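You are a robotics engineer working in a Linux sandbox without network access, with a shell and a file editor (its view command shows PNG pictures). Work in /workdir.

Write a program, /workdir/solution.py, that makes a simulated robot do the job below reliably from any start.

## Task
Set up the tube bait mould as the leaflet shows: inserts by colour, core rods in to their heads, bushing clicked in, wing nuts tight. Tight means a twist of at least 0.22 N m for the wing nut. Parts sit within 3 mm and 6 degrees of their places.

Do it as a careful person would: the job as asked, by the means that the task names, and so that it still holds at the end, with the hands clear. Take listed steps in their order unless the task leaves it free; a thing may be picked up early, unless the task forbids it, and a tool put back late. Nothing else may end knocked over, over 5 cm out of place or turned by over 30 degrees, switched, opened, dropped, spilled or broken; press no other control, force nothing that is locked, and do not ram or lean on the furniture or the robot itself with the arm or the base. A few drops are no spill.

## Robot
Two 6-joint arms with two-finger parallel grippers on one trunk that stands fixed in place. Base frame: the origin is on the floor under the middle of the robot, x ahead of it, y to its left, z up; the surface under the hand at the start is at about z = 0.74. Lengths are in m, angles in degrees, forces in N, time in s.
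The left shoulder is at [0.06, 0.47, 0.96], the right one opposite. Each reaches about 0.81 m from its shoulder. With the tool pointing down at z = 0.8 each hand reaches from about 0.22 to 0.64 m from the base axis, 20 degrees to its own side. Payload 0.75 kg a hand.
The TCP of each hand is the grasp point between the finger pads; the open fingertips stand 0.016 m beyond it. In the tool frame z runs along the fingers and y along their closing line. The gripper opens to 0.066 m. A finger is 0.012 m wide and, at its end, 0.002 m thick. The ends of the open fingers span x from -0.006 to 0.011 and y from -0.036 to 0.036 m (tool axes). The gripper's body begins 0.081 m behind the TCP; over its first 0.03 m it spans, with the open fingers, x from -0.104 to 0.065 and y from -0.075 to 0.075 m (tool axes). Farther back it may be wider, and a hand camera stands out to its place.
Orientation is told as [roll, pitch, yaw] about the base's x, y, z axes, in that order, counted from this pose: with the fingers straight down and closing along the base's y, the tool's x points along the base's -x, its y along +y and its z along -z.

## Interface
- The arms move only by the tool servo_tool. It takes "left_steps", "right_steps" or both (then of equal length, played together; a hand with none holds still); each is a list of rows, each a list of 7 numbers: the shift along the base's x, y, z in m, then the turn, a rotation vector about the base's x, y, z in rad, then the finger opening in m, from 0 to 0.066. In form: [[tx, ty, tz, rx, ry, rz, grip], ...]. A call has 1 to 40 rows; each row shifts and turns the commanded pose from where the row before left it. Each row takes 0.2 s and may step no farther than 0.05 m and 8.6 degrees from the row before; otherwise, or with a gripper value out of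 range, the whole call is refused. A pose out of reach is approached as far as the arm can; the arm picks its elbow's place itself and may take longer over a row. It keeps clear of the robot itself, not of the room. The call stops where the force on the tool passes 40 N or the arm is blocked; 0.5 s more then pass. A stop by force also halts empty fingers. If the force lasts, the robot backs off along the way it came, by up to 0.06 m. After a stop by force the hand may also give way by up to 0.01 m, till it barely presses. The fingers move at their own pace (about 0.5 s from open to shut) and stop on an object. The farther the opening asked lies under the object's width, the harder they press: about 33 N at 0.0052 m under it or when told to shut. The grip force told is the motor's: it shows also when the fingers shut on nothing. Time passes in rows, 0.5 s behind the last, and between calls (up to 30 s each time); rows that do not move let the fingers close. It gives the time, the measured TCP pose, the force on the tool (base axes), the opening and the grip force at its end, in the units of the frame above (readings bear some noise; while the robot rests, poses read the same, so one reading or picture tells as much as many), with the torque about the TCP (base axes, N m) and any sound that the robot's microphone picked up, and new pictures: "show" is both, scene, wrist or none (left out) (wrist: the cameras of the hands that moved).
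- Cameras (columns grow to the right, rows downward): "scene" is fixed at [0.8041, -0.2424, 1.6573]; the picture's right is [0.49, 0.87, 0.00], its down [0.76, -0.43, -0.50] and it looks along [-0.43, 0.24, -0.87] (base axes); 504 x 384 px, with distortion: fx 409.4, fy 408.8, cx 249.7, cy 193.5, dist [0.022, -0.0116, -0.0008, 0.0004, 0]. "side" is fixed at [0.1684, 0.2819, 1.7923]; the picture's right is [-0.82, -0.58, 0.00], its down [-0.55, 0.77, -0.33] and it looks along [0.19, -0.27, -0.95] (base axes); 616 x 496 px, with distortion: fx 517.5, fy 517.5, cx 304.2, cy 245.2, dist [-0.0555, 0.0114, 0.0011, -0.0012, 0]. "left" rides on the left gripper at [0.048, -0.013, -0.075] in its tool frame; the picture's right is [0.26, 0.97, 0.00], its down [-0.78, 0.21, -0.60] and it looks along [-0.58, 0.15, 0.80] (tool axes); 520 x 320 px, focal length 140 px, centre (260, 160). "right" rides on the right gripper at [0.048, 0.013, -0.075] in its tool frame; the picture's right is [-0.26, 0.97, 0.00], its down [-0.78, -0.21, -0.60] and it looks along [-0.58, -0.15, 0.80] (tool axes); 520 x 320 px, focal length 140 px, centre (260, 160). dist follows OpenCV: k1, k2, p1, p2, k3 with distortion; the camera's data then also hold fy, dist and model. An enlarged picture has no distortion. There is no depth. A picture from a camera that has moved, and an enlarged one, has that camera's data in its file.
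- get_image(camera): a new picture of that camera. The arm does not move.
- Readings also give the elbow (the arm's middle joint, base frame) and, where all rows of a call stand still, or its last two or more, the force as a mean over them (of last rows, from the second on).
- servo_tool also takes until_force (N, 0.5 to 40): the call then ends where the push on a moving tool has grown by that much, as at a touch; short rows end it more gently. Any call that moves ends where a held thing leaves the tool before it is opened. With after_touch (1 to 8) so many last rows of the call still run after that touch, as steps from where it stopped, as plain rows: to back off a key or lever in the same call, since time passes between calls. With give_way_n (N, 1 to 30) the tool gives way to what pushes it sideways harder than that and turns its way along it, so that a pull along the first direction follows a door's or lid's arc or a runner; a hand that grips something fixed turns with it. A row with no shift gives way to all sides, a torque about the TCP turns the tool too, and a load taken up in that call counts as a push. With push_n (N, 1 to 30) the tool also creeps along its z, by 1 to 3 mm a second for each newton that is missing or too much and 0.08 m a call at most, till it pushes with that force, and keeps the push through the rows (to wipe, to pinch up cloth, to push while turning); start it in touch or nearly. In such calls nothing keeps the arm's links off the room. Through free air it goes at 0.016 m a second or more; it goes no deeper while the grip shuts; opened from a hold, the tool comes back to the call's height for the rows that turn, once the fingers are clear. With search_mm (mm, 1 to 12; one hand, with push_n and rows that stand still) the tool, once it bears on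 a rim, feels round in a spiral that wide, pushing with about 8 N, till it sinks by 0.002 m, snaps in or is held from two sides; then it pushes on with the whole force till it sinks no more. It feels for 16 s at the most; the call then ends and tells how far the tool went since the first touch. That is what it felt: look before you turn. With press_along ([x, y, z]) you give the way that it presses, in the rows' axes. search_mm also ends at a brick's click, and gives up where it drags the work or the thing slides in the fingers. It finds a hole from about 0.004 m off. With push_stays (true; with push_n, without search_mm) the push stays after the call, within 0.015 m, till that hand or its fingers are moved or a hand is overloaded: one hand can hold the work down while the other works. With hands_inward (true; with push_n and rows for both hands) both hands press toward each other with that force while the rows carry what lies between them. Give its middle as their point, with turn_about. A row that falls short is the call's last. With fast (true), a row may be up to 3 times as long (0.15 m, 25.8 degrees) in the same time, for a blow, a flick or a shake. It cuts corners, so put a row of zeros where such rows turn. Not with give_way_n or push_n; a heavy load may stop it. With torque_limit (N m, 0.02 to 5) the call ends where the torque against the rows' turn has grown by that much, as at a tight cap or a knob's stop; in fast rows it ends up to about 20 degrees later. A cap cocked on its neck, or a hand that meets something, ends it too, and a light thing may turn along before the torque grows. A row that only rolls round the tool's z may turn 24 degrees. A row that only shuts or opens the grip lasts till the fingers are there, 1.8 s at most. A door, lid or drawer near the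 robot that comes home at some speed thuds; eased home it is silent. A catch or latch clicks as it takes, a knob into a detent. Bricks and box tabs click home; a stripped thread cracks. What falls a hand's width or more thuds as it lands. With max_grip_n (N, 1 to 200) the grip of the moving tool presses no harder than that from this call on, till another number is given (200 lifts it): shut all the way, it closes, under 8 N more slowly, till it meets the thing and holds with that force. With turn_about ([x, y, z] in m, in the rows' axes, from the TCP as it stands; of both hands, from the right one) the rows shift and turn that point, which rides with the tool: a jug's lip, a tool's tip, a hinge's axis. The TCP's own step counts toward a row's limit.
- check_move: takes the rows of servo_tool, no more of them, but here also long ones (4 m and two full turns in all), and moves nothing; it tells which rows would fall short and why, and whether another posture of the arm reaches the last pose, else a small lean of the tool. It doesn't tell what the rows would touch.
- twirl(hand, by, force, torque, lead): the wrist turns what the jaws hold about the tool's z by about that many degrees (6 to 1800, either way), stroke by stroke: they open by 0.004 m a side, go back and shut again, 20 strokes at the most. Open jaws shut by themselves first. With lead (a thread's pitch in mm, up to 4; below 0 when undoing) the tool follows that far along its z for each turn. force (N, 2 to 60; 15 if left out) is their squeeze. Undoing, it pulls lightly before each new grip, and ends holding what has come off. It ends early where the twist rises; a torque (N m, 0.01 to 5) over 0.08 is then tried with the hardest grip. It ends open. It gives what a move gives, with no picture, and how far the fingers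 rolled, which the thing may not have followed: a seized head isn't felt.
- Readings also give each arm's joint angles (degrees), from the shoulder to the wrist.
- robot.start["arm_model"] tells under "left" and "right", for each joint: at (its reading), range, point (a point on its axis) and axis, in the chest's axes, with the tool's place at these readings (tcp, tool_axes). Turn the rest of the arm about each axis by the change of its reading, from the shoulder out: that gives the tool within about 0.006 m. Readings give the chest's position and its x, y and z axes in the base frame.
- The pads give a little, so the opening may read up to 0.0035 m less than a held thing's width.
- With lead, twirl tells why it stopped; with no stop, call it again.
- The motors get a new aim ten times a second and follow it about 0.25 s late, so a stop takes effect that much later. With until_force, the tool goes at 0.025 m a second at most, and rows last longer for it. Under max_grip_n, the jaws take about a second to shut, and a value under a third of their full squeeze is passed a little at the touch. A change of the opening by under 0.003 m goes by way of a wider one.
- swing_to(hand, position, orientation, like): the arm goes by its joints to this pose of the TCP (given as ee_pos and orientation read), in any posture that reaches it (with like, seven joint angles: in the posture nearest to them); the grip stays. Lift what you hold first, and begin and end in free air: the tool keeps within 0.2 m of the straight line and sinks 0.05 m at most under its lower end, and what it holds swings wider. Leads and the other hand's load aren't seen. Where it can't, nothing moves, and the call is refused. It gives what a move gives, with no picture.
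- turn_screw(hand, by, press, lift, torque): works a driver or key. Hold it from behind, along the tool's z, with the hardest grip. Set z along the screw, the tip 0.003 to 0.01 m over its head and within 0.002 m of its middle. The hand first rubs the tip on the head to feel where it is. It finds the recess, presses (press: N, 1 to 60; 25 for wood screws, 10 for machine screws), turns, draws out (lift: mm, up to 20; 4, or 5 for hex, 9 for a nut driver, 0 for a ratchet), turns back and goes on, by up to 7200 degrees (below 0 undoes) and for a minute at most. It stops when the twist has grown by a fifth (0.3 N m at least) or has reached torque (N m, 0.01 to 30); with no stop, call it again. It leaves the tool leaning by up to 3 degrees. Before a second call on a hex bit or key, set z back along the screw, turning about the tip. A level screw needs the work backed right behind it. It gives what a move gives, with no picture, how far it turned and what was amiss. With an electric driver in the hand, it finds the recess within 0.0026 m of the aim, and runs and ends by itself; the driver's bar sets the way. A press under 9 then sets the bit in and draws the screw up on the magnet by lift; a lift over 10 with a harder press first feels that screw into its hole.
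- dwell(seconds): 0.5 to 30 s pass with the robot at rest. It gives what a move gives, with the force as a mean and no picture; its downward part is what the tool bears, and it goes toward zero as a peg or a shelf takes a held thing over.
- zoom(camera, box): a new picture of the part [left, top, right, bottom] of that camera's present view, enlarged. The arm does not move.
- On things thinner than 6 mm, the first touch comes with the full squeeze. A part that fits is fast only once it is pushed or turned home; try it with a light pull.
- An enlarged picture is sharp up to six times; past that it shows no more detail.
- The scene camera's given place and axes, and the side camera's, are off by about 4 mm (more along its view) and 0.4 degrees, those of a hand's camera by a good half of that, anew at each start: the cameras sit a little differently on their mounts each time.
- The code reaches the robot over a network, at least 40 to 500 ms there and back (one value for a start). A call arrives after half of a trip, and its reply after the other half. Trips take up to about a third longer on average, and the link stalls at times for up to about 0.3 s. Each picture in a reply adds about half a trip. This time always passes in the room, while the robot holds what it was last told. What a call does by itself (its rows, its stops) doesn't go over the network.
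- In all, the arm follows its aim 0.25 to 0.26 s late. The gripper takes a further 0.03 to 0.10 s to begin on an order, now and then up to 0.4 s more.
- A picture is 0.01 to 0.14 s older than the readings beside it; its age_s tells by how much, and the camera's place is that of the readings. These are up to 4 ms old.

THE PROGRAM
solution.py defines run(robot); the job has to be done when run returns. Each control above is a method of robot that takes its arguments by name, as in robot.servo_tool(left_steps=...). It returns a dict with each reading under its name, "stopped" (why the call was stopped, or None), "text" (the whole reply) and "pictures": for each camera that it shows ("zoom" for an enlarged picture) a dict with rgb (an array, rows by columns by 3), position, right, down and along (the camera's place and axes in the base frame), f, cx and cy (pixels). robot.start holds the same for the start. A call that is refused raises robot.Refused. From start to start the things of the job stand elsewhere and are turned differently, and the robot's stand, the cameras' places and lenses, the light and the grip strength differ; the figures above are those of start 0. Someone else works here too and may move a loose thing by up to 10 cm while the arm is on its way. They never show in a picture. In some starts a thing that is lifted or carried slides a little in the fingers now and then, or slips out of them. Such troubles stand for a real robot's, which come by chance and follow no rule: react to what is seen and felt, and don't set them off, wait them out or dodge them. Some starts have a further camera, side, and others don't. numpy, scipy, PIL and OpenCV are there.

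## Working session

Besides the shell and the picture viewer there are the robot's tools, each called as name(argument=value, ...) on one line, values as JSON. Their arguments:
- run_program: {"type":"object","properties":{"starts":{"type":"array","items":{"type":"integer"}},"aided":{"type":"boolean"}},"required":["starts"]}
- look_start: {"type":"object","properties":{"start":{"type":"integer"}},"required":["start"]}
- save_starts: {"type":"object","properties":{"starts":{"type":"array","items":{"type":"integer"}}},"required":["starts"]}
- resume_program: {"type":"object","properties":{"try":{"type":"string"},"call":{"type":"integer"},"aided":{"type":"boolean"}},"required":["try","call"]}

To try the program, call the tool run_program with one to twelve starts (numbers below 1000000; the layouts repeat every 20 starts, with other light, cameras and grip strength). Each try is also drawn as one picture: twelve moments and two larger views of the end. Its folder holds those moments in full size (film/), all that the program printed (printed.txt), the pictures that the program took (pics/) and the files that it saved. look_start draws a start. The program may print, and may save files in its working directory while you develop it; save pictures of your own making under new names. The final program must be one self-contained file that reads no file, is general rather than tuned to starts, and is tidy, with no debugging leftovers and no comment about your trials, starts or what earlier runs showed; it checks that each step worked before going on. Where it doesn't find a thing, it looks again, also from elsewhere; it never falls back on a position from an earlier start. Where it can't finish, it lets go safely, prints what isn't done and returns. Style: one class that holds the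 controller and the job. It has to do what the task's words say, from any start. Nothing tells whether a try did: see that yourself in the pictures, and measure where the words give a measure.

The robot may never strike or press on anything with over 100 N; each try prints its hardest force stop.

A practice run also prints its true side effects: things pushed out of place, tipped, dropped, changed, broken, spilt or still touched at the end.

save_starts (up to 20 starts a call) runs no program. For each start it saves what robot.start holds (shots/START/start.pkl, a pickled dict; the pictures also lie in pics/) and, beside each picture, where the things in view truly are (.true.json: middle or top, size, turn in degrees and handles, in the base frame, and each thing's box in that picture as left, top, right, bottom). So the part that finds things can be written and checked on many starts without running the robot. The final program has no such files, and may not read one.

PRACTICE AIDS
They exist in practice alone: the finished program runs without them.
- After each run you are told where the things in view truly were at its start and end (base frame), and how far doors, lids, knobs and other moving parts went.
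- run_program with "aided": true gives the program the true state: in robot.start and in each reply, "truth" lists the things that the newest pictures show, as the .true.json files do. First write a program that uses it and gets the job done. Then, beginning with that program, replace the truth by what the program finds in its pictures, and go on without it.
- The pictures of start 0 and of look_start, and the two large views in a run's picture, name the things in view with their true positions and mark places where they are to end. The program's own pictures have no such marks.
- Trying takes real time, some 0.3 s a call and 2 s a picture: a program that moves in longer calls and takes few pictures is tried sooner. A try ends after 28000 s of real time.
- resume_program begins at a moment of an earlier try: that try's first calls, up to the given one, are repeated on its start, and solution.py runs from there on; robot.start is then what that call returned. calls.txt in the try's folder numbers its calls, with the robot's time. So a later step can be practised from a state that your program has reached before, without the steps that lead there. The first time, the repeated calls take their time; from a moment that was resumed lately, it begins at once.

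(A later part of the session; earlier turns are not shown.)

```bash
cd /workdir && ls && cat dev/cfg.json && wc -l src/*.py && cat solution.py && ls runs | tail -20
```

```text
dev
pics
runs
shots
solution.py
src
src_old
src_v1
start0
v
{"go_on":1,"skip":{"2":["guide pin","lid","bushing","washer","wing nut"],"15":["guide pin","lid","bushing","washer","wing nut"],"7":["guide pin","lid","bushing","washer","wing nut"],
"4":["insert","core rod"],"8":["insert","core rod"],"3":["insert","core rod"]}}
  129 src/00_head.py
  204 src/10_shapes.py
  124 src/15_kinds.py
  222 src/20_image.py
   94 src/30_arm.py
  169 src/40_motion.py
  174 src/50_seeing.py
  162 src/55_finding.py
  129 src/60_planning.py
  237 src/70_handling.py
  137 src/80_job.py
 1781 total
import sys
sys.path.insert(0,'/workdir/dev')
from exp import run
025_start1
026_start1
027_start12
027_start15
027_start3
027_start4
027_start6
027_start8
028_start4
028_start6
029_start1
029_start17
029_start4
029_start6
030_start15
030_start2
030_start3
030_start4
030_start7
030_start8
```

```bash
cd /workdir && cat src/00_head.py src/10_shapes.py src/15_kinds.py
```

```text
"""Sets up the tube bait mould: pins, inserts, core rods, lid, bushing, washers, wing nuts.

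Every thing is located by fitting its edge model to camera pictures. The same fits calibrate
the arms against the mould, and a grasp planner chooses hands, leans and regrasps.
"""
from types import SimpleNamespace as Record

import cv2
import numpy as np
from numpy.lib.stride_tricks import sliding_window_view
from scipy.ndimage import maximum_filter1d
from scipy.spatial import ConvexHull
from scipy.spatial.transform import Rotation

MM = 0.001
DEG = np.pi / 180
X, Y, Z = np.eye(3)
HANDS = ("left", "right")
JOINTS = [0, 1, 3, 4, 5, 6]
TOOL_DOWN = np.diag([-1.0, 1.0, -1.0])
FULL_OPEN = 0.066
FINGER_PLAY = 0.009
TABLE_LEVEL = 0.74
SPANNER_POINT, SPANNER_OPENING, SPANNER_ROLL = np.array([0.001, 0, 0.015]), 0.023, 160 * DEG
NUT_TIGHT, TIGHT_TWIST = 0.0178, 0.4


# ---------------------------------------------------------------- rigid motions

def norm(v):
    return float(np.linalg.norm(v))


def unit(v):
    return v / (np.linalg.norm(v, axis=-1, keepdims=True) + 1e-12)


def turn(vector):
    return cv2.Rodrigues(np.asarray(vector, float))[0]


def about(axis, angles):
    """Rotation matrices about the x (0), y (1) or z (2) axis."""
    i, j = (axis + 1) % 3, (axis + 2) % 3
    matrices = np.zeros(np.shape(angles) + (3, 3))
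    matrices[..., axis, axis] = 1
    matrices[..., i, i] = matrices[..., j, j] = np.cos(angles)
    matrices[..., j, i], matrices[..., i, j] = np.sin(angles), -np.sin(angles)
    return matrices


def turn_vector(matrix):
    return Rotation.from_matrix(matrix).as_rotvec()


def frame(place=(0, 0, 0), axes=np.eye(3)):
    pose = np.zeros(np.broadcast_shapes(np.shape(place)[:-1], np.shape(axes)[:-2]) + (4, 4))
    pose[..., :3, :3], pose[..., :3, 3], pose[..., 3, 3] = axes, place, 1
    return pose


def inverse(pose):
    return np.linalg.inv(pose)


def carry(pose, points):
    return np.asarray(points) @ pose[:3, :3].T + pose[:3, 3]


def shifted(pose, shift):
    return frame(pose[..., :3, 3] + shift, pose[..., :3, :3])


def twisted(pose, twist, centre=None):
    """The pose shifted by twist[:3] and turned by twist[3:] about a centre (its own origin by default)."""
    centre = pose[:3, 3] if centre is None else centre
    spin = turn(twist[3:])
    return frame(centre + spin @ (pose[:3, 3] - centre) + twist[:3], spin @ pose[:3, :3])


def difference(target, pose):
    return np.r_[target[:3, 3] - pose[:3, 3], turn_vector(target[:3, :3] @ pose[:3, :3].T)]


def swing(start, end):
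    """The shortest rotation that takes one direction to another."""
    axis = np.cross(start, end)
    if norm(axis) < 1e-9:
        axis = np.cross(start, [0.36, 0.48, 0.8])
    return turn(unit(axis) * np.arctan2(norm(np.cross(start, end)), start @ end))


def angle(first, second):
    return float(np.arccos(np.clip(unit(first) @ unit(second), -1, 1)))


def heading(direction):
    return float(np.arctan2(direction[1], direction[0]))


def spread(*deviations):
    return np.diag(np.square(deviations))


def doubt(across, height, tilt, yaw):
    """The covariance of a pose, from deviations in mm and degrees."""
    return spread(across * MM, across * MM, height * MM, tilt * DEG, tilt * DEG, yaw * DEG)


def lattice(*axes):
    return np.stack(np.meshgrid(*axes, indexing="ij"), -1).reshape(-1, len(axes)).astype(float)


def cheapest(costs, complaint):
    """The index of the least cost; it is an error if all are infinite."""
    if not np.isfinite(np.min(costs, initial=np.inf)):
        raise RuntimeError(complaint)
    return np.unravel_index(costs.argmin(), costs.shape)


def spins(count):
    return frame(axes=about(2, np.arange(count) * 2 * np.pi / count))


def tool_axes(yaw, lean=0.0):
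    """Fingers down, turned by yaw, their tips leaning away from the hand's camera."""
    return about(2, yaw) @ TOOL_DOWN @ about(1, -np.asarray(lean))


# ---------------------------------------------------------------- shapes (given in mm, kept in m)

def line(start, end, step=1.0):
    """Edge samples: rows of a point and the edge's direction there."""
    start, end = np.array(start, float), np.array(end, float)
    count = max(1, int(norm(end - start) / step))
    points = start + np.outer((np.arange(count) + 0.5) / count, end - start)
    return np.hstack([points * MM, np.tile(unit(end - start), (count, 1))])


def chain(corners, step=1.0):
    return np.vstack([line(a, b, step) for a, b in zip(corners, corners[1:])])


def ring(centre, radius, step=1.5, u=X, v=Y):
    count = max(8, int(2 * np.pi * radius / step))
    a = (np.arange(count) + 0.5)[:, None] * 2 * np.pi / count
    points = np.array(centre) + radius * (np.cos(a) * u + np.sin(a) * v)
    return np.hstack([points * MM, np.cos(a) * v - np.sin(a) * u])


def block_edges(xs, ys, zs, step):
    return np.vstack([line((xs[0], y, z), (xs[1], y, z), step) for y in ys for z in zs]
                     + [line((x, ys[0], z), (x, ys[1], z), step) for x in xs for z in zs]
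                     + [line((x, y, zs[0]), (x, y, zs[1]), step) for x in xs for y in ys])


def drum(profile, at=(0, 0)):
    """Corners of a convex turned body from (radius, height) pairs."""
    a = np.arange(12) * np.pi / 6
    return np.vstack([np.c_[at[0] + r * np.cos(a), at[1] + r * np.sin(a), np.full(12, z)] for r, z in profile])


def skin(corners, step):
    """Points all over the surface of a convex body."""
    points = []
    for a, b, c in corners[ConvexHull(corners).simplices]:
        count = int(max(norm(b - a), norm(c - a), norm(c - b)) / step * 2) + 1
        i, j = np.triu_indices(count + 1)
        points.append(a + np.outer(i / count, b - a) + np.outer(1 - j / count, c - a))
    points = np.vstack(points)
    cells = np.unique(np.round(points / step), axis=0, return_index=True)[1]
    return np.vstack([corners, points[cells]])


def shape(bodies, edges=(), flanks=()):
    """A rigid model: convex bodies, fixed edges, and round flanks (x, y, radius, low, high) seen as outlines."""
    faces = [np.unique(ConvexHull(body * MM).equations.round(7), axis=0) for body in bodies]
    most = max(len(f) for f in faces)
    corners = np.vstack(bodies) * MM
    middle = (corners.min(0) + corners.max(0)) / 2
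    return Record(planes=np.array([np.resize(f, (most, 4)) for f in faces]), corners=corners, middle=middle,
                  radius=np.linalg.norm(corners - middle, axis=1).max(), flanks=flanks, templates={},
                  edges=np.vstack(edges) if len(edges) else np.zeros((0, 6)), bodies=[body * MM for body in bodies])


def hidden(model, points, eye, margin, grazing=0.0):
    """Which points the model, grown by the margin, hides from the eye (all in the model's frame).

    A point that is seen along a face, at an angle under grazing, counts as hidden too.
    """
    normals = model.planes[..., :3]
    near = points @ normals.transpose(0, 2, 1) + model.planes[:, None, :, 3] - margin
    slope = (normals @ eye + model.planes[..., 3] - margin - grazing * norm(eye - model.middle))[:, None] - near
    cut = -near / np.where(np.abs(slope) < 1e-9, 1e-9, slope)
    enter = np.where(slope <= -1e-9, cut, 0).max(2)
    leave = np.where(slope > -1e-9, cut, 1).min(2)
    return (np.maximum(enter, 0) < np.minimum(leave, 1)).any(0)


def inside(model, points, margin):
    return (points @ model.planes[..., :3].transpose(0, 2, 1) + model.planes[:, None, :, 3] < margin).all(2).any(0)


def seen_edges(model, eye):
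    """The model's edge samples and outlines that it does not itself hide from the eye."""
    edges = [model.edges[~hidden(model, model.edges[:, :3], eye, -0.15 * MM, 10 * DEG)]]
    for x, y, radius, low, high in model.flanks:
        towards = eye[:2] / MM - (x, y)
        if norm(towards) > radius * 1.2:
            for side in (-1, 1):
                a = heading(towards) + side * np.arccos(radius / norm(towards))
                u, v = x + radius * np.cos(a), y + radius * np.sin(a)
                outline = line((u, v, low), (u, v, high), max(1.0, (high - low) / 30))
                edges.append(outline[~hidden(model, outline[:, :3], eye, -0.15 * MM)])
    return np.vstack(edges)


POCKET_X, POCKET_DEPTH, POCKET_PITCH = -27.0, 10.0, 28.0
PIN_HOLES = ((-35.0, -85.0), (35.0, 85.0))
STUDS = ((0.0, -85.0), (0.0, 85.0))
SPRUE, KNOB = (34.0, 0.0), (-3.0, 0.0)
MOULD_HEIGHT, LID_HEIGHT, STUD_HEIGHT, MAT_HEIGHT = 26.0, 12.5, 25.0, 11.0


def mould_shape():
    """The lower half, from the middle of its top face."""
    bodies = [lattice((-50, 50), (-100, 100), (-MOULD_HEIGHT, -POCKET_DEPTH)),
              lattice((-13.7, 50), (-100, 100), (-POCKET_DEPTH - 1, 0)),
              lattice((-50, -40.3), (-100, 100), (-POCKET_DEPTH - 1, 0))]
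    walls = [(-100, -66.3), (66.3, 100)] + [(y - 3.7, y + 3.7) for y in (-42, -14, 14, 42)]
    bodies += [lattice((-41, -13), ys, (-POCKET_DEPTH - 1, 0)) for ys in walls]
    bodies += [drum([(4, 0), (4, STUD_HEIGHT - 2.5), (3, STUD_HEIGHT)], at) for at in STUDS]
    edges = [chain([(-50, -62, 0), (-50, -100, 0), (50, -100, 0), (50, 100, 0), (-50, 100, 0), (-50, 62, 0)], 3)]
    edges += [line((-50, y - 9, 0), (-50, y + 9, 0), 3) for y in (-42, -14, 14, 42)]
    edges += [line((x, y, -20), (x, y, 0), 3) for x in (-50, 50) for y in (-100, 100)]
    edges += [ring((-50, k * POCKET_PITCH, -17), 3.8, 2, Y, Z) for k in range(-2, 3)]
    edges += [ring((*at, STUD_HEIGHT), 3) for at in STUDS]
    edges += [ring((*at, 0), 6.1, 2) for at in PIN_HOLES] + [line((35.3, -58, 0), (35.3, 58, 0), 6)]
    for y in np.arange(-2, 3) * POCKET_PITCH:
        edges.append(ring((POCKET_X, y, -POCKET_DEPTH), 6.9, 2.5))
        for s in (-1, 1):
            edges += [chain([(-40.2, y + 5 * s, 0), (-40.2, y + 10.2 * s, 0), (-13.8, y + 10.2 * s, 0),
                             (-13.8, y + 6 * s, 0)], 3.5),
                      line((-12, y + 5.2 * s, 0), (18, y + 5.2 * s, 0), 6),
                      line((-49, y + 3.7 * s, 0), (-41, y + 3.7 * s, 0), 3.9)]
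    return shape(bodies, edges, [(*at, 4, 2, STUD_HEIGHT - 3) for at in STUDS])


def lid_shape():
    """From the middle of its underside."""
    top, knob = LID_HEIGHT, ((13.7, 23.2), (13.8, 38.8), (10.6, 41.6))
    edges = [block_edges((-50.1, 50.1), (-100.1, 100.1), (0, top), 3), ring((*SPRUE, top), 8.1)]
    edges += [ring((*at, top), 6.0) for at in PIN_HOLES] + [ring((*at, top), 4.5) for at in STUDS]
    edges += [ring((*KNOB, z), r, 2.5) for r, z in knob]
    bodies = [lattice((-50, 50), (-100, 100), (0, top)), drum([(7, top), (7, 24)], KNOB), drum(knob, KNOB)]
    return shape(bodies, edges, [(*KNOB, 13.8, 24, 38)])


def pin_shape():
    profile = ((4.5, -15), (5.97, -13.4), (5.97, 13.4), (4.5, 15))
    return shape([drum(profile)], [ring((0, 0, z), r, 1.2) for r, z in profile], [(0, 0, 5.95, -13, 13)])


def insert_shape():
    """From its middle, the groove along x and open upwards."""
    bodies = [lattice((-12.8, 12.8), (-9.7, 9.7), (-7.7, -2.6))]
    groove = [(4 * np.cos(a), 1.5 - 4 * np.sin(a)) for a in np.linspace(0, np.pi, 7)]
    edges = []
    for s in (-1, 1):
        bodies.append(lattice((-12.8, 12.8), (4.9 * s, 9.8 * s), (-6, 7.5)))
        rail = [(-12.87, 4.9), (12.87, 4.9), (12.87, 9.86), (-12.87, 9.86), (-12.87, 4.9)]
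        edges += [chain([(x, y * s, 7.55) for x, y in rail], 1.2),
                  chain([(12.87 * s, *corner) for corner in [(4, 6), *groove, (-4, 6)]], 1.2),
                  line((-12, 9.7 * s, -7.7), (12, 9.7 * s, -7.7), 1.2),
                  line((12.9 * s, -9, -7.7), (12.9 * s, 9, -7.7), 1.2)]
        edges += [line((x, 9.78 * s, -6.5), (x, 9.78 * s, 7), 1.2) for x in (-12.82, 12.82)]
    return shape(bodies, edges)


def rod_shape():
    """From the underside of its head, z towards the tip."""
    head = ((6.5, -18), (7.1, -17.4), (7.1, -0.3))
    edges = [ring((0, 0, z), r) for r, z in (*head, (2.1, 67.6))]
    bodies = [drum(head), drum([(3.5, -0.3), (3.5, 63), (1.5, 69)])]
    return shape(bodies, edges, [(0, 0, 7.15, -17, -1), (0, 0, 3.55, 1, 63)])


def bushing_shape():
    """From the underside of its collar."""
    rims = ((12.2, 12), (8.5, 12), (7.4, 11.9), (12.3, 2.4), (12.4, 0), (7.4, -11))
    bodies = [drum([(12.4, 0), (12.5, 11.5), (12.2, 12)]), drum([(7.4, -11), (8, -10), (8, 0)])]
    return shape(bodies, [ring((0, 0, z), r) for r, z in rims], [(0, 0, 12.4, 0, 11.5), (0, 0, 8, -10, 0)])


def washer_shape():
    edges = [ring((0, 0, z * side), r) for r, z in ((11.93, 2.1), (5.15, 2.5)) for side in (-1, 1)]
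    return shape([drum([(11.4, -2.5), (11.9, -2.1), (11.9, 2.1), (11.4, 2.5)])], edges)


def nut_shape():
    """From the middle of its underside, the wings along x."""
    wing = [(8.1, 2.6), (13.5, 3.8), (20.3, 11.4), (20.6, 13.9), (19.9, 19.6), (17.4, 21.4), (13.8, 21.4), (7.5, 11.7)]
    hub = ((8.45, 0), (8.45, 9.25), (7, 10.9))
    bodies = [drum(hub)] + [np.array([(x * s, y, z) for x, z in wing for y in (-1.95, 1.95)]) for s in (-1, 1)]
    edges = [ring((0, 0, z), r, 1.2) for r, z in (*hub, (4.65, 10.9))]
    edges += [chain([(x * s, y, z) for x, z in wing]) for s in (-1, 1) for y in (-1.95, 1.95)]
    return shape(bodies, edges, [(0, 0, 8.45, 0, 9.25)])


def finger_shape(side):
    """One finger in the tool's frame, its tip in the plane y = 0."""
    tip = ((-2, 8, 0, 16.5), (-2, 8, 1.7, 16.5))
    middle = ((-16, 17.5, 4.4, -30), (-14, 19, 22, -30))
    root = ((-18, 22, 5, -46), (-23, 33, 24, -42), (-22, 32, 27, -55), (-15, 25, 0, -80), (-15, 25, 28, -80))
    bodies = [np.array([(x, y * side, z) for *xs, y, z in rows for x in xs], float)
              for rows in (tip + middle, middle + root)]
    return shape(bodies)


def palm_shape():
    """The rest of the hand in the tool's frame: rail, cameras and wrist."""
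    return shape([lattice((-25, 28), (-75, 75), (-115, -78)), lattice((36, 65), (-26, 26), (-104, -79)),
                  lattice((-104, -25), (-26, 26), (-140, -81)), lattice((-35, 35), (-35, 35), (-235, -110))])


def hand_points(step):
    """Points on the hand in the tool's frame, each with the side to which it moves as the fingers open."""
    pad = lattice((-6, 0, 6), (0, 2), (10, 15.5)) * MM
    finger = np.vstack([pad] + [skin(body, step * k) for k, body in enumerate(finger_shape(1).bodies, 1)])
    palm = np.vstack([skin(body + 4 * MM * np.sign(body - body.mean(0)), 4 * step) for body in palm_shape().bodies])
    return np.vstack([np.c_[finger * (1, side, 1), np.full(len(finger), side)] for side in (-1, 1)]
                     + [np.c_[palm, np.zeros(len(palm))]])


# ---------------------------------------------------------------- kinds of parts

def grips(point, width, depth=13, cost=0.0, yaws=(0,), leans=range(0, 360, 10)):
    """Ways to pinch a part at a point (mm): tool poses in its frame, its width there, and what each way costs."""
    axes = tool_axes(np.array(yaws)[:, None] * DEG, np.array(leans) * DEG).reshape(-1, 3, 3)
    return Record(poses=frame((np.array(point) - axes @ (1, 0, depth)) * MM, axes),
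                  widths=np.full(len(axes), width * MM), costs=np.full(len(axes), cost))


def presses(top, opening):
    """Ways to set the fingertips' lower corners on the top of a part."""
    leans = np.arange(-40, 41, 10)
    axes = tool_axes(0, leans * DEG)
    corners = np.c_[1 + 6 * np.sign(leans), 0 * leans, np.full(len(leans), 16)]
    return Record(poses=frame((top * Z - np.einsum("nab,nb->na", axes, corners)) * MM, axes),
                  widths=np.full(len(axes), opening * MM))


def resting(model, ups, count):
    """Poses of a model on a floor through the origin, with each of the directions up and turned count ways."""
    axes = (spins(count)[None, :, :3, :3] @ np.array([swing(unit(up), Z) for up in ups])[:, None]).reshape(-1, 3, 3)
    return frame(np.c_[-(axes @ model.middle)[:, :2], -(axes[:, 2] @ model.corners.T).min(1)], axes)


def distinct(poses, symmetries, apart):
    """Leaves out the poses that look like an earlier one to within an angle."""
    flat, kept = poses[:, :3, :3].reshape(-1, 9), np.ones(len(poses), bool)
    for k, pose in enumerate(poses):
        if kept[k]:
            alike = (pose @ symmetries)[:, :3, :3].reshape(-1, 9) @ flat[k + 1:].T
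            kept[k + 1:] &= alike.max(0) < 1 + 2 * np.cos(apart)
    return poses[kept]


def kind_of(name, model, ups, symmetries, holds=(), entry=0, course=((0, 0),), **more):
    """What is known of a kind of part.

    ups: the directions that point up when it rests, the usual one first. entry: the height above its seat (mm)
    at which it meets the rim. course: the places that it passes in the fingers, each as a shift along (mm)
    and a turn about (degrees) its own z from the seat.
    """
    dense = np.vstack([symmetries, symmetries @ spins(48)[1]]) if len(symmetries) > 2 else symmetries
    kind = Record(name=name, shape=model, ups=unit(np.array(ups)), symmetries=symmetries, fits=symmetries,
                  rests=[distinct(resting(model, [up], 48), dense, 2 * DEG) for up in ups], entry=entry * MM,
                  course=[frame(shift * MM * Z, about(2, yaw * DEG)) for shift, yaw in course],
                  points=np.vstack([skin(body, max(0.005, model.radius / 8)) for body in model.bodies]),
                  slack=max(MM, 0.05 * model.radius), large=model.radius > 0.06, weight=0.0, proof=0.6,
                  inward=-Z, presses=None, grey=True)
    all_ups = lattice(*[range(-3, 4)] * 3)
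    kind.tumbles = distinct(resting(model, [Z] if kind.large else all_ups[np.abs(all_ups).max(1) == 3], 30),
                            symmetries, 9 * DEG)
    kind.core = model.middle + 0.6 * (kind.points - model.middle)
    if holds:
        kind.grips = Record(**{key: np.concatenate([vars(way)[key] for way in holds]) for key in vars(holds[0])})
    vars(kind).update(more)
    return kind


def part_kinds():
    round_, halves = spins(24), spins(2)
    either_end = np.vstack([round_, round_ @ frame(axes=about(0, np.pi))])
    kinds = [
        kind_of("mould", mould_shape(), [Z], spins(1)),
        kind_of("guide pin", pin_shape(), [Z, X], either_end,
                [grips((0, 0, 9), 12, 12, leans=range(0, 360, 5)), grips((0, 0, 3), 12, 13, 0.5), grips((0, 0, 5), 12, 15.5, 1.5)],
                entry=14, course=[(6, 0)], presses=presses(15, 0)),
        kind_of("insert", insert_shape(), [Z, Y, -Z, X], halves,
                [grips((0, 0, 4.5), 19.7), grips((0, 0, 0), 19.7, 13, 0.5), grips((0, 0, -1), 25.7, 12, 1, [90])],
                entry=9.7, course=[(5, 0)], presses=presses(7.5, 12), grey=False),
        kind_of("core rod", rod_shape(), [X - 0.055 * Z, X], round_,
                [grips((0, 0, -10), 14.3), grips((0, 0, -10), 14.3, 14.5, 0.7)], entry=4, course=[(-4, 0), (0, 0)],
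                inward=X, presses=grips((0, 0, -25), 0, leans=(60, 75, 90, 105, 120))),
        kind_of("lid", lid_shape(), [Z], spins(1),
                [grips((*KNOB, 31), 27.6, 8, 0, range(0, 360, 15), range(-30, 36, 5))], entry=25, weight=6.5),
        kind_of("bushing", bushing_shape(), [Z, -Z, X], round_,
                [grips((0, 0, 8), 25, 12), grips((0, 0, 5), 25, 12, 0.5)], entry=11, course=[(4, 0)],
                presses=presses(12, 19), grey=False),
        kind_of("washer", washer_shape(), [Z], either_end,
                [grips((0, 0, 0), 23.9), grips((0, 0, 1), 23.9, 15, 1.5)], entry=12.5, course=[(7, 0)]),
        kind_of("wing nut", nut_shape(), [Z, Y, Y - 0.53 * Z], halves,
                [grips((0, 0, 6), 16.9, 12), grips((0, 0, 15), 41, 12, 3, [90])], course=[(0, 0), (0, -45)],
                fits=round_, grey=False)]
    return {kind.name: kind for kind in kinds}


def leaflet(kinds):
    """The leaflet's steps in their order, each with its seat in the mould's frame."""
    rows = [k * POCKET_PITCH for k in range(2, -3, -1)]
    seats = ([("guide pin", (*at, 1)) for at in PIN_HOLES] + [("insert", (POCKET_X, y, -2)) for y in rows]
             + [("core rod", (-50, y, 0)) for y in rows] + [("lid", (0, 0, 0)), ("bushing", (*SPRUE, LID_HEIGHT))]
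             + [("washer", (*at, LID_HEIGHT + 2.5)) for at in STUDS] + [("wing nut", (*at, STUD_HEIGHT)) for at in STUDS])
    return [Record(kind=kinds[name], seat=frame(np.array(place) * MM, about(1, np.pi / 2 * (name == "core rod"))),
                   tints=[], thing=None, presses=0, done=False) for name, place in seats]


def levelled(kind, pose):
    """The pose set exactly on the nearest of the part's resting sides, if it nearly is on one."""
    ups = (kind.ups @ (pose @ kind.symmetries)[:, :3, :3].swapaxes(1, 2)).reshape(-1, 3)
    up = ups[ups[:, 2].argmax()]
    if angle(up, Z) > 6 * DEG:
        return pose
    return twisted(pose, np.r_[0, 0, 0, turn_vector(swing(up, Z))], carry(pose, kind.shape.middle))


def middle_of(thing):
    return carry(thing.pose, thing.kind.shape.middle)


def best_apart(things, distance):
    """The things by falling score, without those that have a better one of their kind that near."""
    kept = {}
    for thing in sorted(things, key=lambda thing: -thing.score):
        middle, others = middle_of(thing)[:2], kept.setdefault(thing.kind.name, [])
        if all(norm(middle - place) > distance for place, _ in others):
            others.append((middle, thing))
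    return sorted((thing for others in kept.values() for _, thing in others), key=lambda thing: -thing.score)


CELL = 0.08
CORNERS = lattice((-0.5, 0.5), (-0.5, 0.5), [0])
GROUND = np.stack(np.meshgrid(np.arange(0.2, 0.75, 0.004), np.arange(-0.55, 0.65, 0.004), indexing="ij"), -1)
```

```bash
cd /workdir && cat src/20_image.py src/30_arm.py
```

```text
# ---------------------------------------------------------------- edges in pictures

def make_shot(picture):
    axes = Rotation.from_matrix(np.array([picture[k] for k in ("right", "down", "along")]).T).as_matrix()
    rgb = np.ascontiguousarray(picture["rgb"])
    return Record(rgb=rgb, image=cv2.GaussianBlur(rgb.astype(np.float32), (0, 0), 0.7) + 30, f=picture["f"],
                  centre=np.array([picture["cx"], picture["cy"]]), size=np.array(rgb.shape[1::-1]),
                  pose=frame(picture["position"], axes), covers=[], maps={})


def pixels(shot, points):
    local = carry(inverse(shot.pose), points)
    return local[..., :2] / np.maximum(local[..., 2:], 1e-3) * shot.f + shot.centre


def rays(shot, uv):
    flat = (np.asarray(uv, float) - shot.centre) / shot.f
    return unit(np.concatenate([flat, np.ones_like(flat[..., :1])], -1) @ shot.pose[:3, :3].T)


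def sample(image, uv):
    grid = (uv - 0.5).astype(np.float32).reshape(len(uv), -1, 2)
    values = cv2.remap(image, grid, None, cv2.INTER_LINEAR, borderMode=cv2.BORDER_REPLICATE)
    return values.reshape(*uv.shape[:-1], -1)


def in_view(shot, points):
    """Which points are inside the picture and not behind one of the shot's covers."""
    uv, eye = pixels(shot, points), shot.pose[:3, 3]
    seen = (uv > 3).all(1) & (uv < shot.size - 3).all(1) & ((points - eye) @ shot.pose[:3, 2] > 0.02)
    for model, pose, margin in shot.covers:
        way, middle = points - eye, carry(pose, model.middle) - eye
        along = np.clip(way @ middle / (way * way).sum(1), 0, 1)
        near = seen & (np.linalg.norm(middle - along[:, None] * way, axis=1) < model.radius + margin)
        if near.any():
            back = inverse(pose)
            seen[near] = ~hidden(model, carry(back, points[near]), carry(back, eye), margin)
    return seen


def visible_edges(shot, model, pose, covered=True):
    """The model's edge samples that the shot should show, in the model's frame."""
    edges = seen_edges(model, carry(inverse(pose), shot.pose[:3, 3]))
    return edges[in_view(shot, carry(pose, edges[:, :3]))] if covered else edges


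def project_edges(shot, edges, poses):
    """Camera-frame points, pixels and picture normals of edge samples, for one or many poses."""
    relative = inverse(shot.pose) @ poses
    axes = relative[..., :3, :3].swapaxes(-1, -2)
    points, directions = edges[..., :3] @ axes + relative[..., None, :3, 3], edges[..., 3:] @ axes
    depth = np.maximum(points[..., 2:], 1e-3)
    along = unit(directions[..., :2] - points[..., :2] * directions[..., 2:] / depth)
    return points, points[..., :2] / depth * shot.f + shot.centre, along[..., ::-1] * (-1, 1)


def tints(shot, points):
    """The colour at each point, as two numbers that do not depend on brightness."""
    return np.log(sample(shot.image, pixels(shot, points))) @ np.array([[0.82, 0], [-0.41, 0.71], [-0.41, -0.71]])


def edge_candidates(shot, uv, normals, reach):
    """Offsets along each normal at which the picture has an edge, and how distinct each is (0 to 1)."""
    steps, sideways = np.arange(-reach - 2, reach + 3.0), normals[:, ::-1] * (1, -1)
    grid = (uv[:, None, None] + steps[None, :, None, None] * normals[:, None, None]
            + np.array([-1.5, 0, 1.5])[None, None, :, None] * sideways[:, None, None])
    profile = sample(shot.image, grid).mean(2)
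    slope = np.linalg.norm(profile[:, 2:] - profile[:, :-2], axis=2) / 2
    before, here, after = slope[:, :-2], slope[:, 1:-1], slope[:, 2:]
    contrast = np.where((here >= before) & (here > after), here, 0) / profile[:, 2:-2].mean(2)
    fraction = np.clip(0.5 * (before - after) / np.minimum(before - 2 * here + after, -1e-9), -0.5, 0.5)
    rows, best = np.arange(len(uv))[:, None], np.argsort(-contrast, 1)[:, :4]
    contrast = contrast[rows, best] ** 2
    return steps[2:-2][best] + fraction[rows, best], contrast / (contrast + 0.04 ** 2)


def edge_maps(shot, step):
    """For eight directions and every step pixels, how near an edge of that direction is (0 to 255)."""
    if not shot.maps:
        logarithm = np.log(shot.image)
        gx, gy = (cv2.Sobel(logarithm, -1, *order, scale=1 / 8) for order in ((1, 0), (0, 1)))
        xx, yy, xy = (gx * gx).sum(2), (gy * gy).sum(2), (gx * gy).sum(2)
        strength, direction = (xx + yy) / (xx + yy + 0.05 ** 2), 0.5 * np.arctan2(2 * xy, xx - yy)
        shot.maps[0] = [(255 * strength * np.exp(-8 * np.sin(direction - k * np.pi / 8) ** 2)).astype(np.uint8)
                        for k in range(8)]
    if step not in shot.maps:
        disc = cv2.getStructuringElement(cv2.MORPH_ELLIPSE, (2 * step + 1,) * 2)
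        maps = np.array([cv2.GaussianBlur(cv2.dilate(layer, disc), (0, 0), step * 0.7)[step // 2::step, step // 2::step]
                         for layer in shot.maps[0]])
        shot.maps[step] = np.maximum(maps - 0.5 * np.roll(maps, 4, 0), 0).astype(np.uint8)
    return shot.maps[step]


def template(model, direction):
    """A fixed number of the edge samples that show from about this direction."""
    if direction not in model.templates:
        edges = seen_edges(model, model.middle + 0.2 * unit(np.array(direction)))
        count = 64 if model.radius < 0.06 else 160
        model.templates[direction] = edges[np.linspace(0, len(edges) - 1, count).astype(int)]
    return model.templates[direction]


def sweep(shots, model, poses, offsets, slack):
    """How well the model's edges lie on those of the shots, for each pose and each shift of it (0 to 1)."""
    centre, scores = carry(poses[0], model.middle), np.zeros((len(poses), len(offsets)), np.float32)
    for shot in shots:
        eyes = unit((inverse(poses) @ shot.pose[:, 3])[:, :3] - model.middle)
        edges = np.array([template(model, tuple(eye)) for eye in np.round(eyes * 5).astype(int).tolist()])
        _, uv, normals = project_edges(shot, edges, poses)
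        layer = np.round(np.arctan2(normals[..., 1], normals[..., 0]) / np.pi * 8).astype(int) % 8
        step = max(1, round(slack * shot.f / norm(centre - shot.pose[:3, 3])))
        shifts = np.round((pixels(shot, centre + offsets) - pixels(shot, centre)) / step).clip(-90, 90).astype(int)
        low, size = shifts.min(0), np.ptp(shifts, axis=0) + 1
        maps = np.pad(edge_maps(shot, step), ((0, 0), (size[1],) * 2, (size[0],) * 2))
        windows = sliding_window_view(maps, size[::-1], (1, 2))
        u, v = np.moveaxis(np.clip(uv // step + low + size, 0, np.array(windows.shape[2:0:-1]) - 1).astype(int), -1, 0)
        for k in range(0, len(poses), 50):
            sums = windows[layer[k:k + 50], v[k:k + 50], u[k:k + 50]].sum(1, dtype=np.uint16)
            scores[k:k + 50] += sums[:, shifts[:, 1] - low[1], shifts[:, 0] - low[0]] / (255 * edges.shape[1])
    return scores / len(shots)


def guesses(shots, model, poses, offsets, slack, count, apart=0.0, least=None):
    """The best few poses of a sweep: differently turned, or at least so far apart."""
    scores, best = sweep(shots, model, poses, offsets, slack), []
    least = 0.8 * scores.max() if least is None else least
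    for _ in range(count):
        pose, offset = np.unravel_index(scores.argmax(), scores.shape)
        if scores[pose, offset] <= least:
            break
        best.append(shifted(poses[pose], offsets[offset]))
        if apart:
            scores[:, np.linalg.norm(offsets - offsets[offset], axis=1) < apart] = 0
        else:
            scores[(poses[:, :3, :3] * poses[pose, :3, :3]).sum((1, 2)) > 1 + 2 * np.cos(20 * DEG)] = 0
    return best


def fit(shots, model, prior, covariance, start=None, centre=None, coarse=4.0, fine=0.7):
    """Fits the model's pose to the edges in the shots, held to a prior pose with that covariance of its twist.

    Edges are sought first coarse and at last fine pixels away. The score is the share of them that was found.
    """
    centre = prior[:3, 3] if centre is None else centre
    stiffness = np.linalg.inv(covariance + 1e-12 * np.eye(6))
    twist = np.zeros(6)
    if start is not None:
        twist[3:] = turn_vector(start[:3, :3] @ prior[:3, :3].T)
        twist[:3] = start[:3, 3] - twisted(prior, twist, centre)[:3, 3]
    result = Record(pose=prior, twist=np.zeros(6), score=0.0, count=0, information=np.zeros((6, 6)))
    edges = None
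    widths = [*np.geomspace(max(coarse, fine), fine, int(3 * np.log(max(coarse / fine, 1))) + 2), fine]
    for stage, width in enumerate(widths):
        pose, rows = twisted(prior, twist, centre), []
        if stage % 3 == 0:
            edges = [visible_edges(shot, model, pose) for shot in shots]
        for shot, seen in zip(shots, edges):
            if len(seen):
                points, uv, normals = project_edges(shot, seen, pose)
                pull = np.c_[normals, -(normals * points[:, :2]).sum(1) / points[:, 2]] * shot.f / points[:, 2:]
                pull = pull @ shot.pose[:3, :3].T
                lever = np.cross(carry(pose, seen[:, :3]) - centre - twist[:3], pull)
                noise = np.hypot(0.9, 0.35 * MM * shot.f / points[:, 2])
                rows.append((np.hstack([pull, lever]), noise, *edge_candidates(shot, uv, normals, int(2.5 * width + 2))))
        if sum(len(row[0]) for row in rows) < 12:
            return result
        jacobian, noise, offsets, weights = (np.concatenate(column) for column in zip(*rows))
        step = np.zeros(6)
        for _ in range(4):
            share = weights * np.exp(-0.5 * ((offsets - (jacobian @ step)[:, None]) / width) ** 2)
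            share /= share.sum(1)[:, None] + 0.15
            weight = 1 / (noise ** 2 + width ** 2)
            information = jacobian.T @ (jacobian * (share.sum(1) * weight)[:, None])
            step = np.linalg.solve(information + stiffness,
                                   jacobian.T @ ((share * offsets).sum(1) * weight) - stiffness @ twist)
        twist = np.r_[twist[:3] + step[:3], turn_vector(turn(step[3:]) @ turn(twist[3:]))]
    return Record(pose=twisted(prior, twist, centre), twist=twist, score=float(share.sum() / max(len(share), 45)),
                  count=len(share), information=information)


def scale_of(shot, pose):
    """Pixels for each metre at that pose."""
    return shot.f / norm(pose[:3, 3] - shot.pose[:3, 3])


def unless_beaten(expected, others):
    """The expected fit, unless another one is clearly better."""
    return max([expected] + [found for found in others if found.score > expected.score + 0.1],
               key=lambda found: found.score)


def match(shot, model, prior, covariance, centre=None):
    """A fit that also starts from the best places of a sweep, if the covariance lets the model be far off."""
    middle = carry(prior, model.middle)
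    across, yaw = (3 * np.sqrt(v) for v in (max(covariance[0, 0], covariance[1, 1]), covariance[5, 5]))
    slack = max(0.8 * MM, (across + min(yaw, 0.3) * model.radius) / 14)
    coarse = max(4.0, 1.2 * slack * scale_of(shot, prior))
    best = fit([shot], model, prior, covariance, prior, centre, coarse)
    if across * scale_of(shot, prior) > 10:
        steps, turns = (np.arange(-int(n), int(n) + 1) for n in (across / slack, yaw * model.radius / slack / 1.5))
        poses = np.array([twisted(prior, np.r_[0, 0, 0, k * 1.5 * slack / model.radius * Z], middle) for k in turns])
        starts = guesses([shot], model, poses, lattice(steps, steps, [0]) * slack, slack, 2, 3 * slack)
        best = unless_beaten(best, [fit([shot], model, prior, covariance, start, centre, coarse) for start in starts])
    return best


def agree(shots, model, prior, covariance):
    """A fit to several shots that may disagree a little; each shot scores it after a small fit of its own."""
    scale = scale_of(shots[0], prior)
    found = fit(shots, model, prior, covariance, centre=carry(prior, model.middle),
                coarse=min(14.0, (1.5 * MM + 0.03 * model.radius) * scale), fine=max(1.0, 0.4 * MM * scale))
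    singles = [fit([shot], model, found.pose, doubt(0.6, 0.6, 0.6, 0.6)) for shot in shots]
    found.score = float(np.mean([single.score for single in singles]))
    return found


def tint_of(shot, model, pose):
    """The colour of a small part."""
    points = model.middle + 0.75 * (seen_edges(model, carry(inverse(pose), shot.pose[:3, 3]))[:, :3] - model.middle)
    return np.median(tints(shot, carry(pose, points)), 0)


# ---------------------------------------------------------------- arms

JOINT_AXES = (2, 1, 1, 2, 1, 2)
JOINT_LOW = np.array([-110, -70, 23, -150, 13, -168]) * DEG
JOINT_HIGH = np.array([110, 66, 165, 150, 120, 168]) * DEG
DEAD_BAND = np.array([0.12, 0.82, 0.35, 0.15, 0.2, 0.15]) * DEG
TREMOR = np.array([0.08, 0.14, 0.15, 0.17, 0.2, 0.2]) * DEG


def read_tool(reply, hand):
    axes = Rotation.from_euler("xyz", reply[f"{hand}_orientation"], degrees=True).as_matrix()
    return frame(reply[f"{hand}_ee_pos"], axes @ TOOL_DOWN)


def make_arm(start, hand):
    """An arm as a chain that stands upright when all its joints are at zero."""
    model = start["arm_model"][hand]
    points, axes = np.array(model["point"]), np.array(model["axis"])
    shoulder, elbow, wrist = points[[1, 3, 5]]
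    upper = turn(-axes[0] * model["at"][0] * DEG) @ turn(-axes[1] * model["at"][1] * DEG) @ (elbow - shoulder)
    links = np.array([0 * Z, upper * (1, 0, 1), norm(wrist - elbow) * Z, 0 * Z, 0 * Z, norm(model["tcp"] - wrist) * Z])
    view = make_shot(start["pictures"][hand])
    arm = Record(name=hand, shoulder=shoulder + start["chest position"], links=links, view=view,
                 camera=inverse(read_tool(start, hand)) @ view.pose, grip=FULL_OPEN, width=FULL_OPEN, load=None,
                 slot=slice(15 * HANDS.index(hand), 15 * HANDS.index(hand) + 15), direction=np.zeros(6),
                 weight=0.0, fix=frame(), astray=True, parked=False, mat_tint=None)
    arm.q = solve(arm, read_tool(start, hand))
    arm.aim = arm.q
    arm.lead = np.c_[np.zeros(6), DEAD_BAND, np.array([0, -1.6, -1.2, 0, 0, 0]) * DEG, np.full(6, -0.3 * DEG)]
    arm.lead_doubt = np.array([spread(0.3 * DEG, 0.3 * band, DEG, 0.3 * DEG) for band in DEAD_BAND])
    return arm


def forward(arm, q):
    """The tool's pose, and each joint's place and axis, for one or many sets of joint angles."""
    axes, place, places, directions = np.eye(3), np.broadcast_to(arm.shoulder, q[..., :3].shape), [], []
    for k, axis in enumerate(JOINT_AXES):
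        axes = axes @ about(axis, q[..., k])
        places.append(place)
        directions.append(axes[..., axis])
        place = place + axes @ arm.links[k]
    return frame(place, axes), np.stack(places, -2), np.stack(directions, -2)


def solve(arm, poses):
    """Joint angles with the elbow up; out of reach the elbow comes out straight."""
    x, y, z = np.moveaxis(poses[..., :3, 3] - arm.links[5, 2] * poses[..., :3, 2] - arm.shoulder, -1, 0)
    upper, fore, crank = norm(arm.links[1]), norm(arm.links[2]), np.arctan2(arm.links[1, 0], arm.links[1, 2])
    bend = np.arccos(np.clip((x * x + y * y + z * z - upper ** 2 - fore ** 2) / (2 * upper * fore), -1, 1))
    slope = np.arctan2(np.hypot(x, y), z) - np.arctan2(fore * np.sin(bend), upper + fore * np.cos(bend))
    waist = np.arctan2(y, x)
    rest = about(1, -slope - bend) @ about(2, -waist) @ poses[..., :3, :3]
    return np.stack([waist, slope - crank, bend + crank, np.arctan2(rest[..., 1, 2], rest[..., 0, 2]),
                     np.arccos(np.clip(rest[..., 2, 2], -1, 1)), np.arctan2(rest[..., 2, 1], -rest[..., 2, 0])], -1)


def strain(q):
    """How awkward postures are: it grows near the joints' limits and is infinite past them."""
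    room = np.minimum(q - JOINT_LOW, JOINT_HIGH - q) / (np.array([20, 10, 35, 70, 25, 25]) * DEG)
    return np.where((room < 0).any(-1), np.inf, np.clip(1 - room, 0, 1) ** 2 @ (1, 1, 2.5, 1, 1, 1))


def lead_terms(arm, q, direction):
    """What the motors' aim must lead each joint by: a constant, its friction, the arm's weight and the load's."""
    tool, places, axes = forward(arm, q)
    weight = (tool[:3, 3] + places[5]) / 2
    return np.c_[np.ones(6), direction, np.cross(axes, weight - places) @ -Z,
                 np.cross(axes, tool[:3, 3] - places) @ -Z * arm.weight]


def learn_lead(arm, moved):
    """A Kalman step for each joint that has just slid freely, or that stuck although it should have."""
    terms = lead_terms(arm, arm.q, arm.direction)
    surprise = arm.aim - arm.q - (arm.lead * terms).sum(1)
    telling = (np.abs(arm.direction) == 1) & ((moved * arm.direction > 0.1 * DEG) | (surprise * arm.direction > 0))
    arm.lead_doubt[:, 0, 0] += (0.25 * TREMOR) ** 2 + (0.003 * np.minimum(np.abs(moved).max(), 1)) ** 2
    shared = np.einsum("jab,jb->ja", arm.lead_doubt, terms)
    gain = shared * (telling / ((shared * terms).sum(1) + TREMOR ** 2))[:, None]
    arm.lead += gain * surprise[:, None]
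    arm.lead_doubt -= gain[:, :, None] * shared[:, None]


def above(pose, height):
    """A tool pose raised square to the fingers' closing line, so that they clear what lies between them."""
    return shifted(pose, height * unit(Z - pose[:3, 1] * pose[2, 1]))


def blend(start, end, step=0.012, turn_step=4 * DEG):
    """Poses along the straight way from one pose to another, slowing towards the end."""
    twist = difference(end, start)
    count = int(1.5 * max(norm(twist[:3]) / step, norm(twist[3:]) / turn_step)) + 1
    return np.array([twisted(start, twist * share) for share in np.sin(np.arange(1, count + 1) / count * np.pi / 2)])
```

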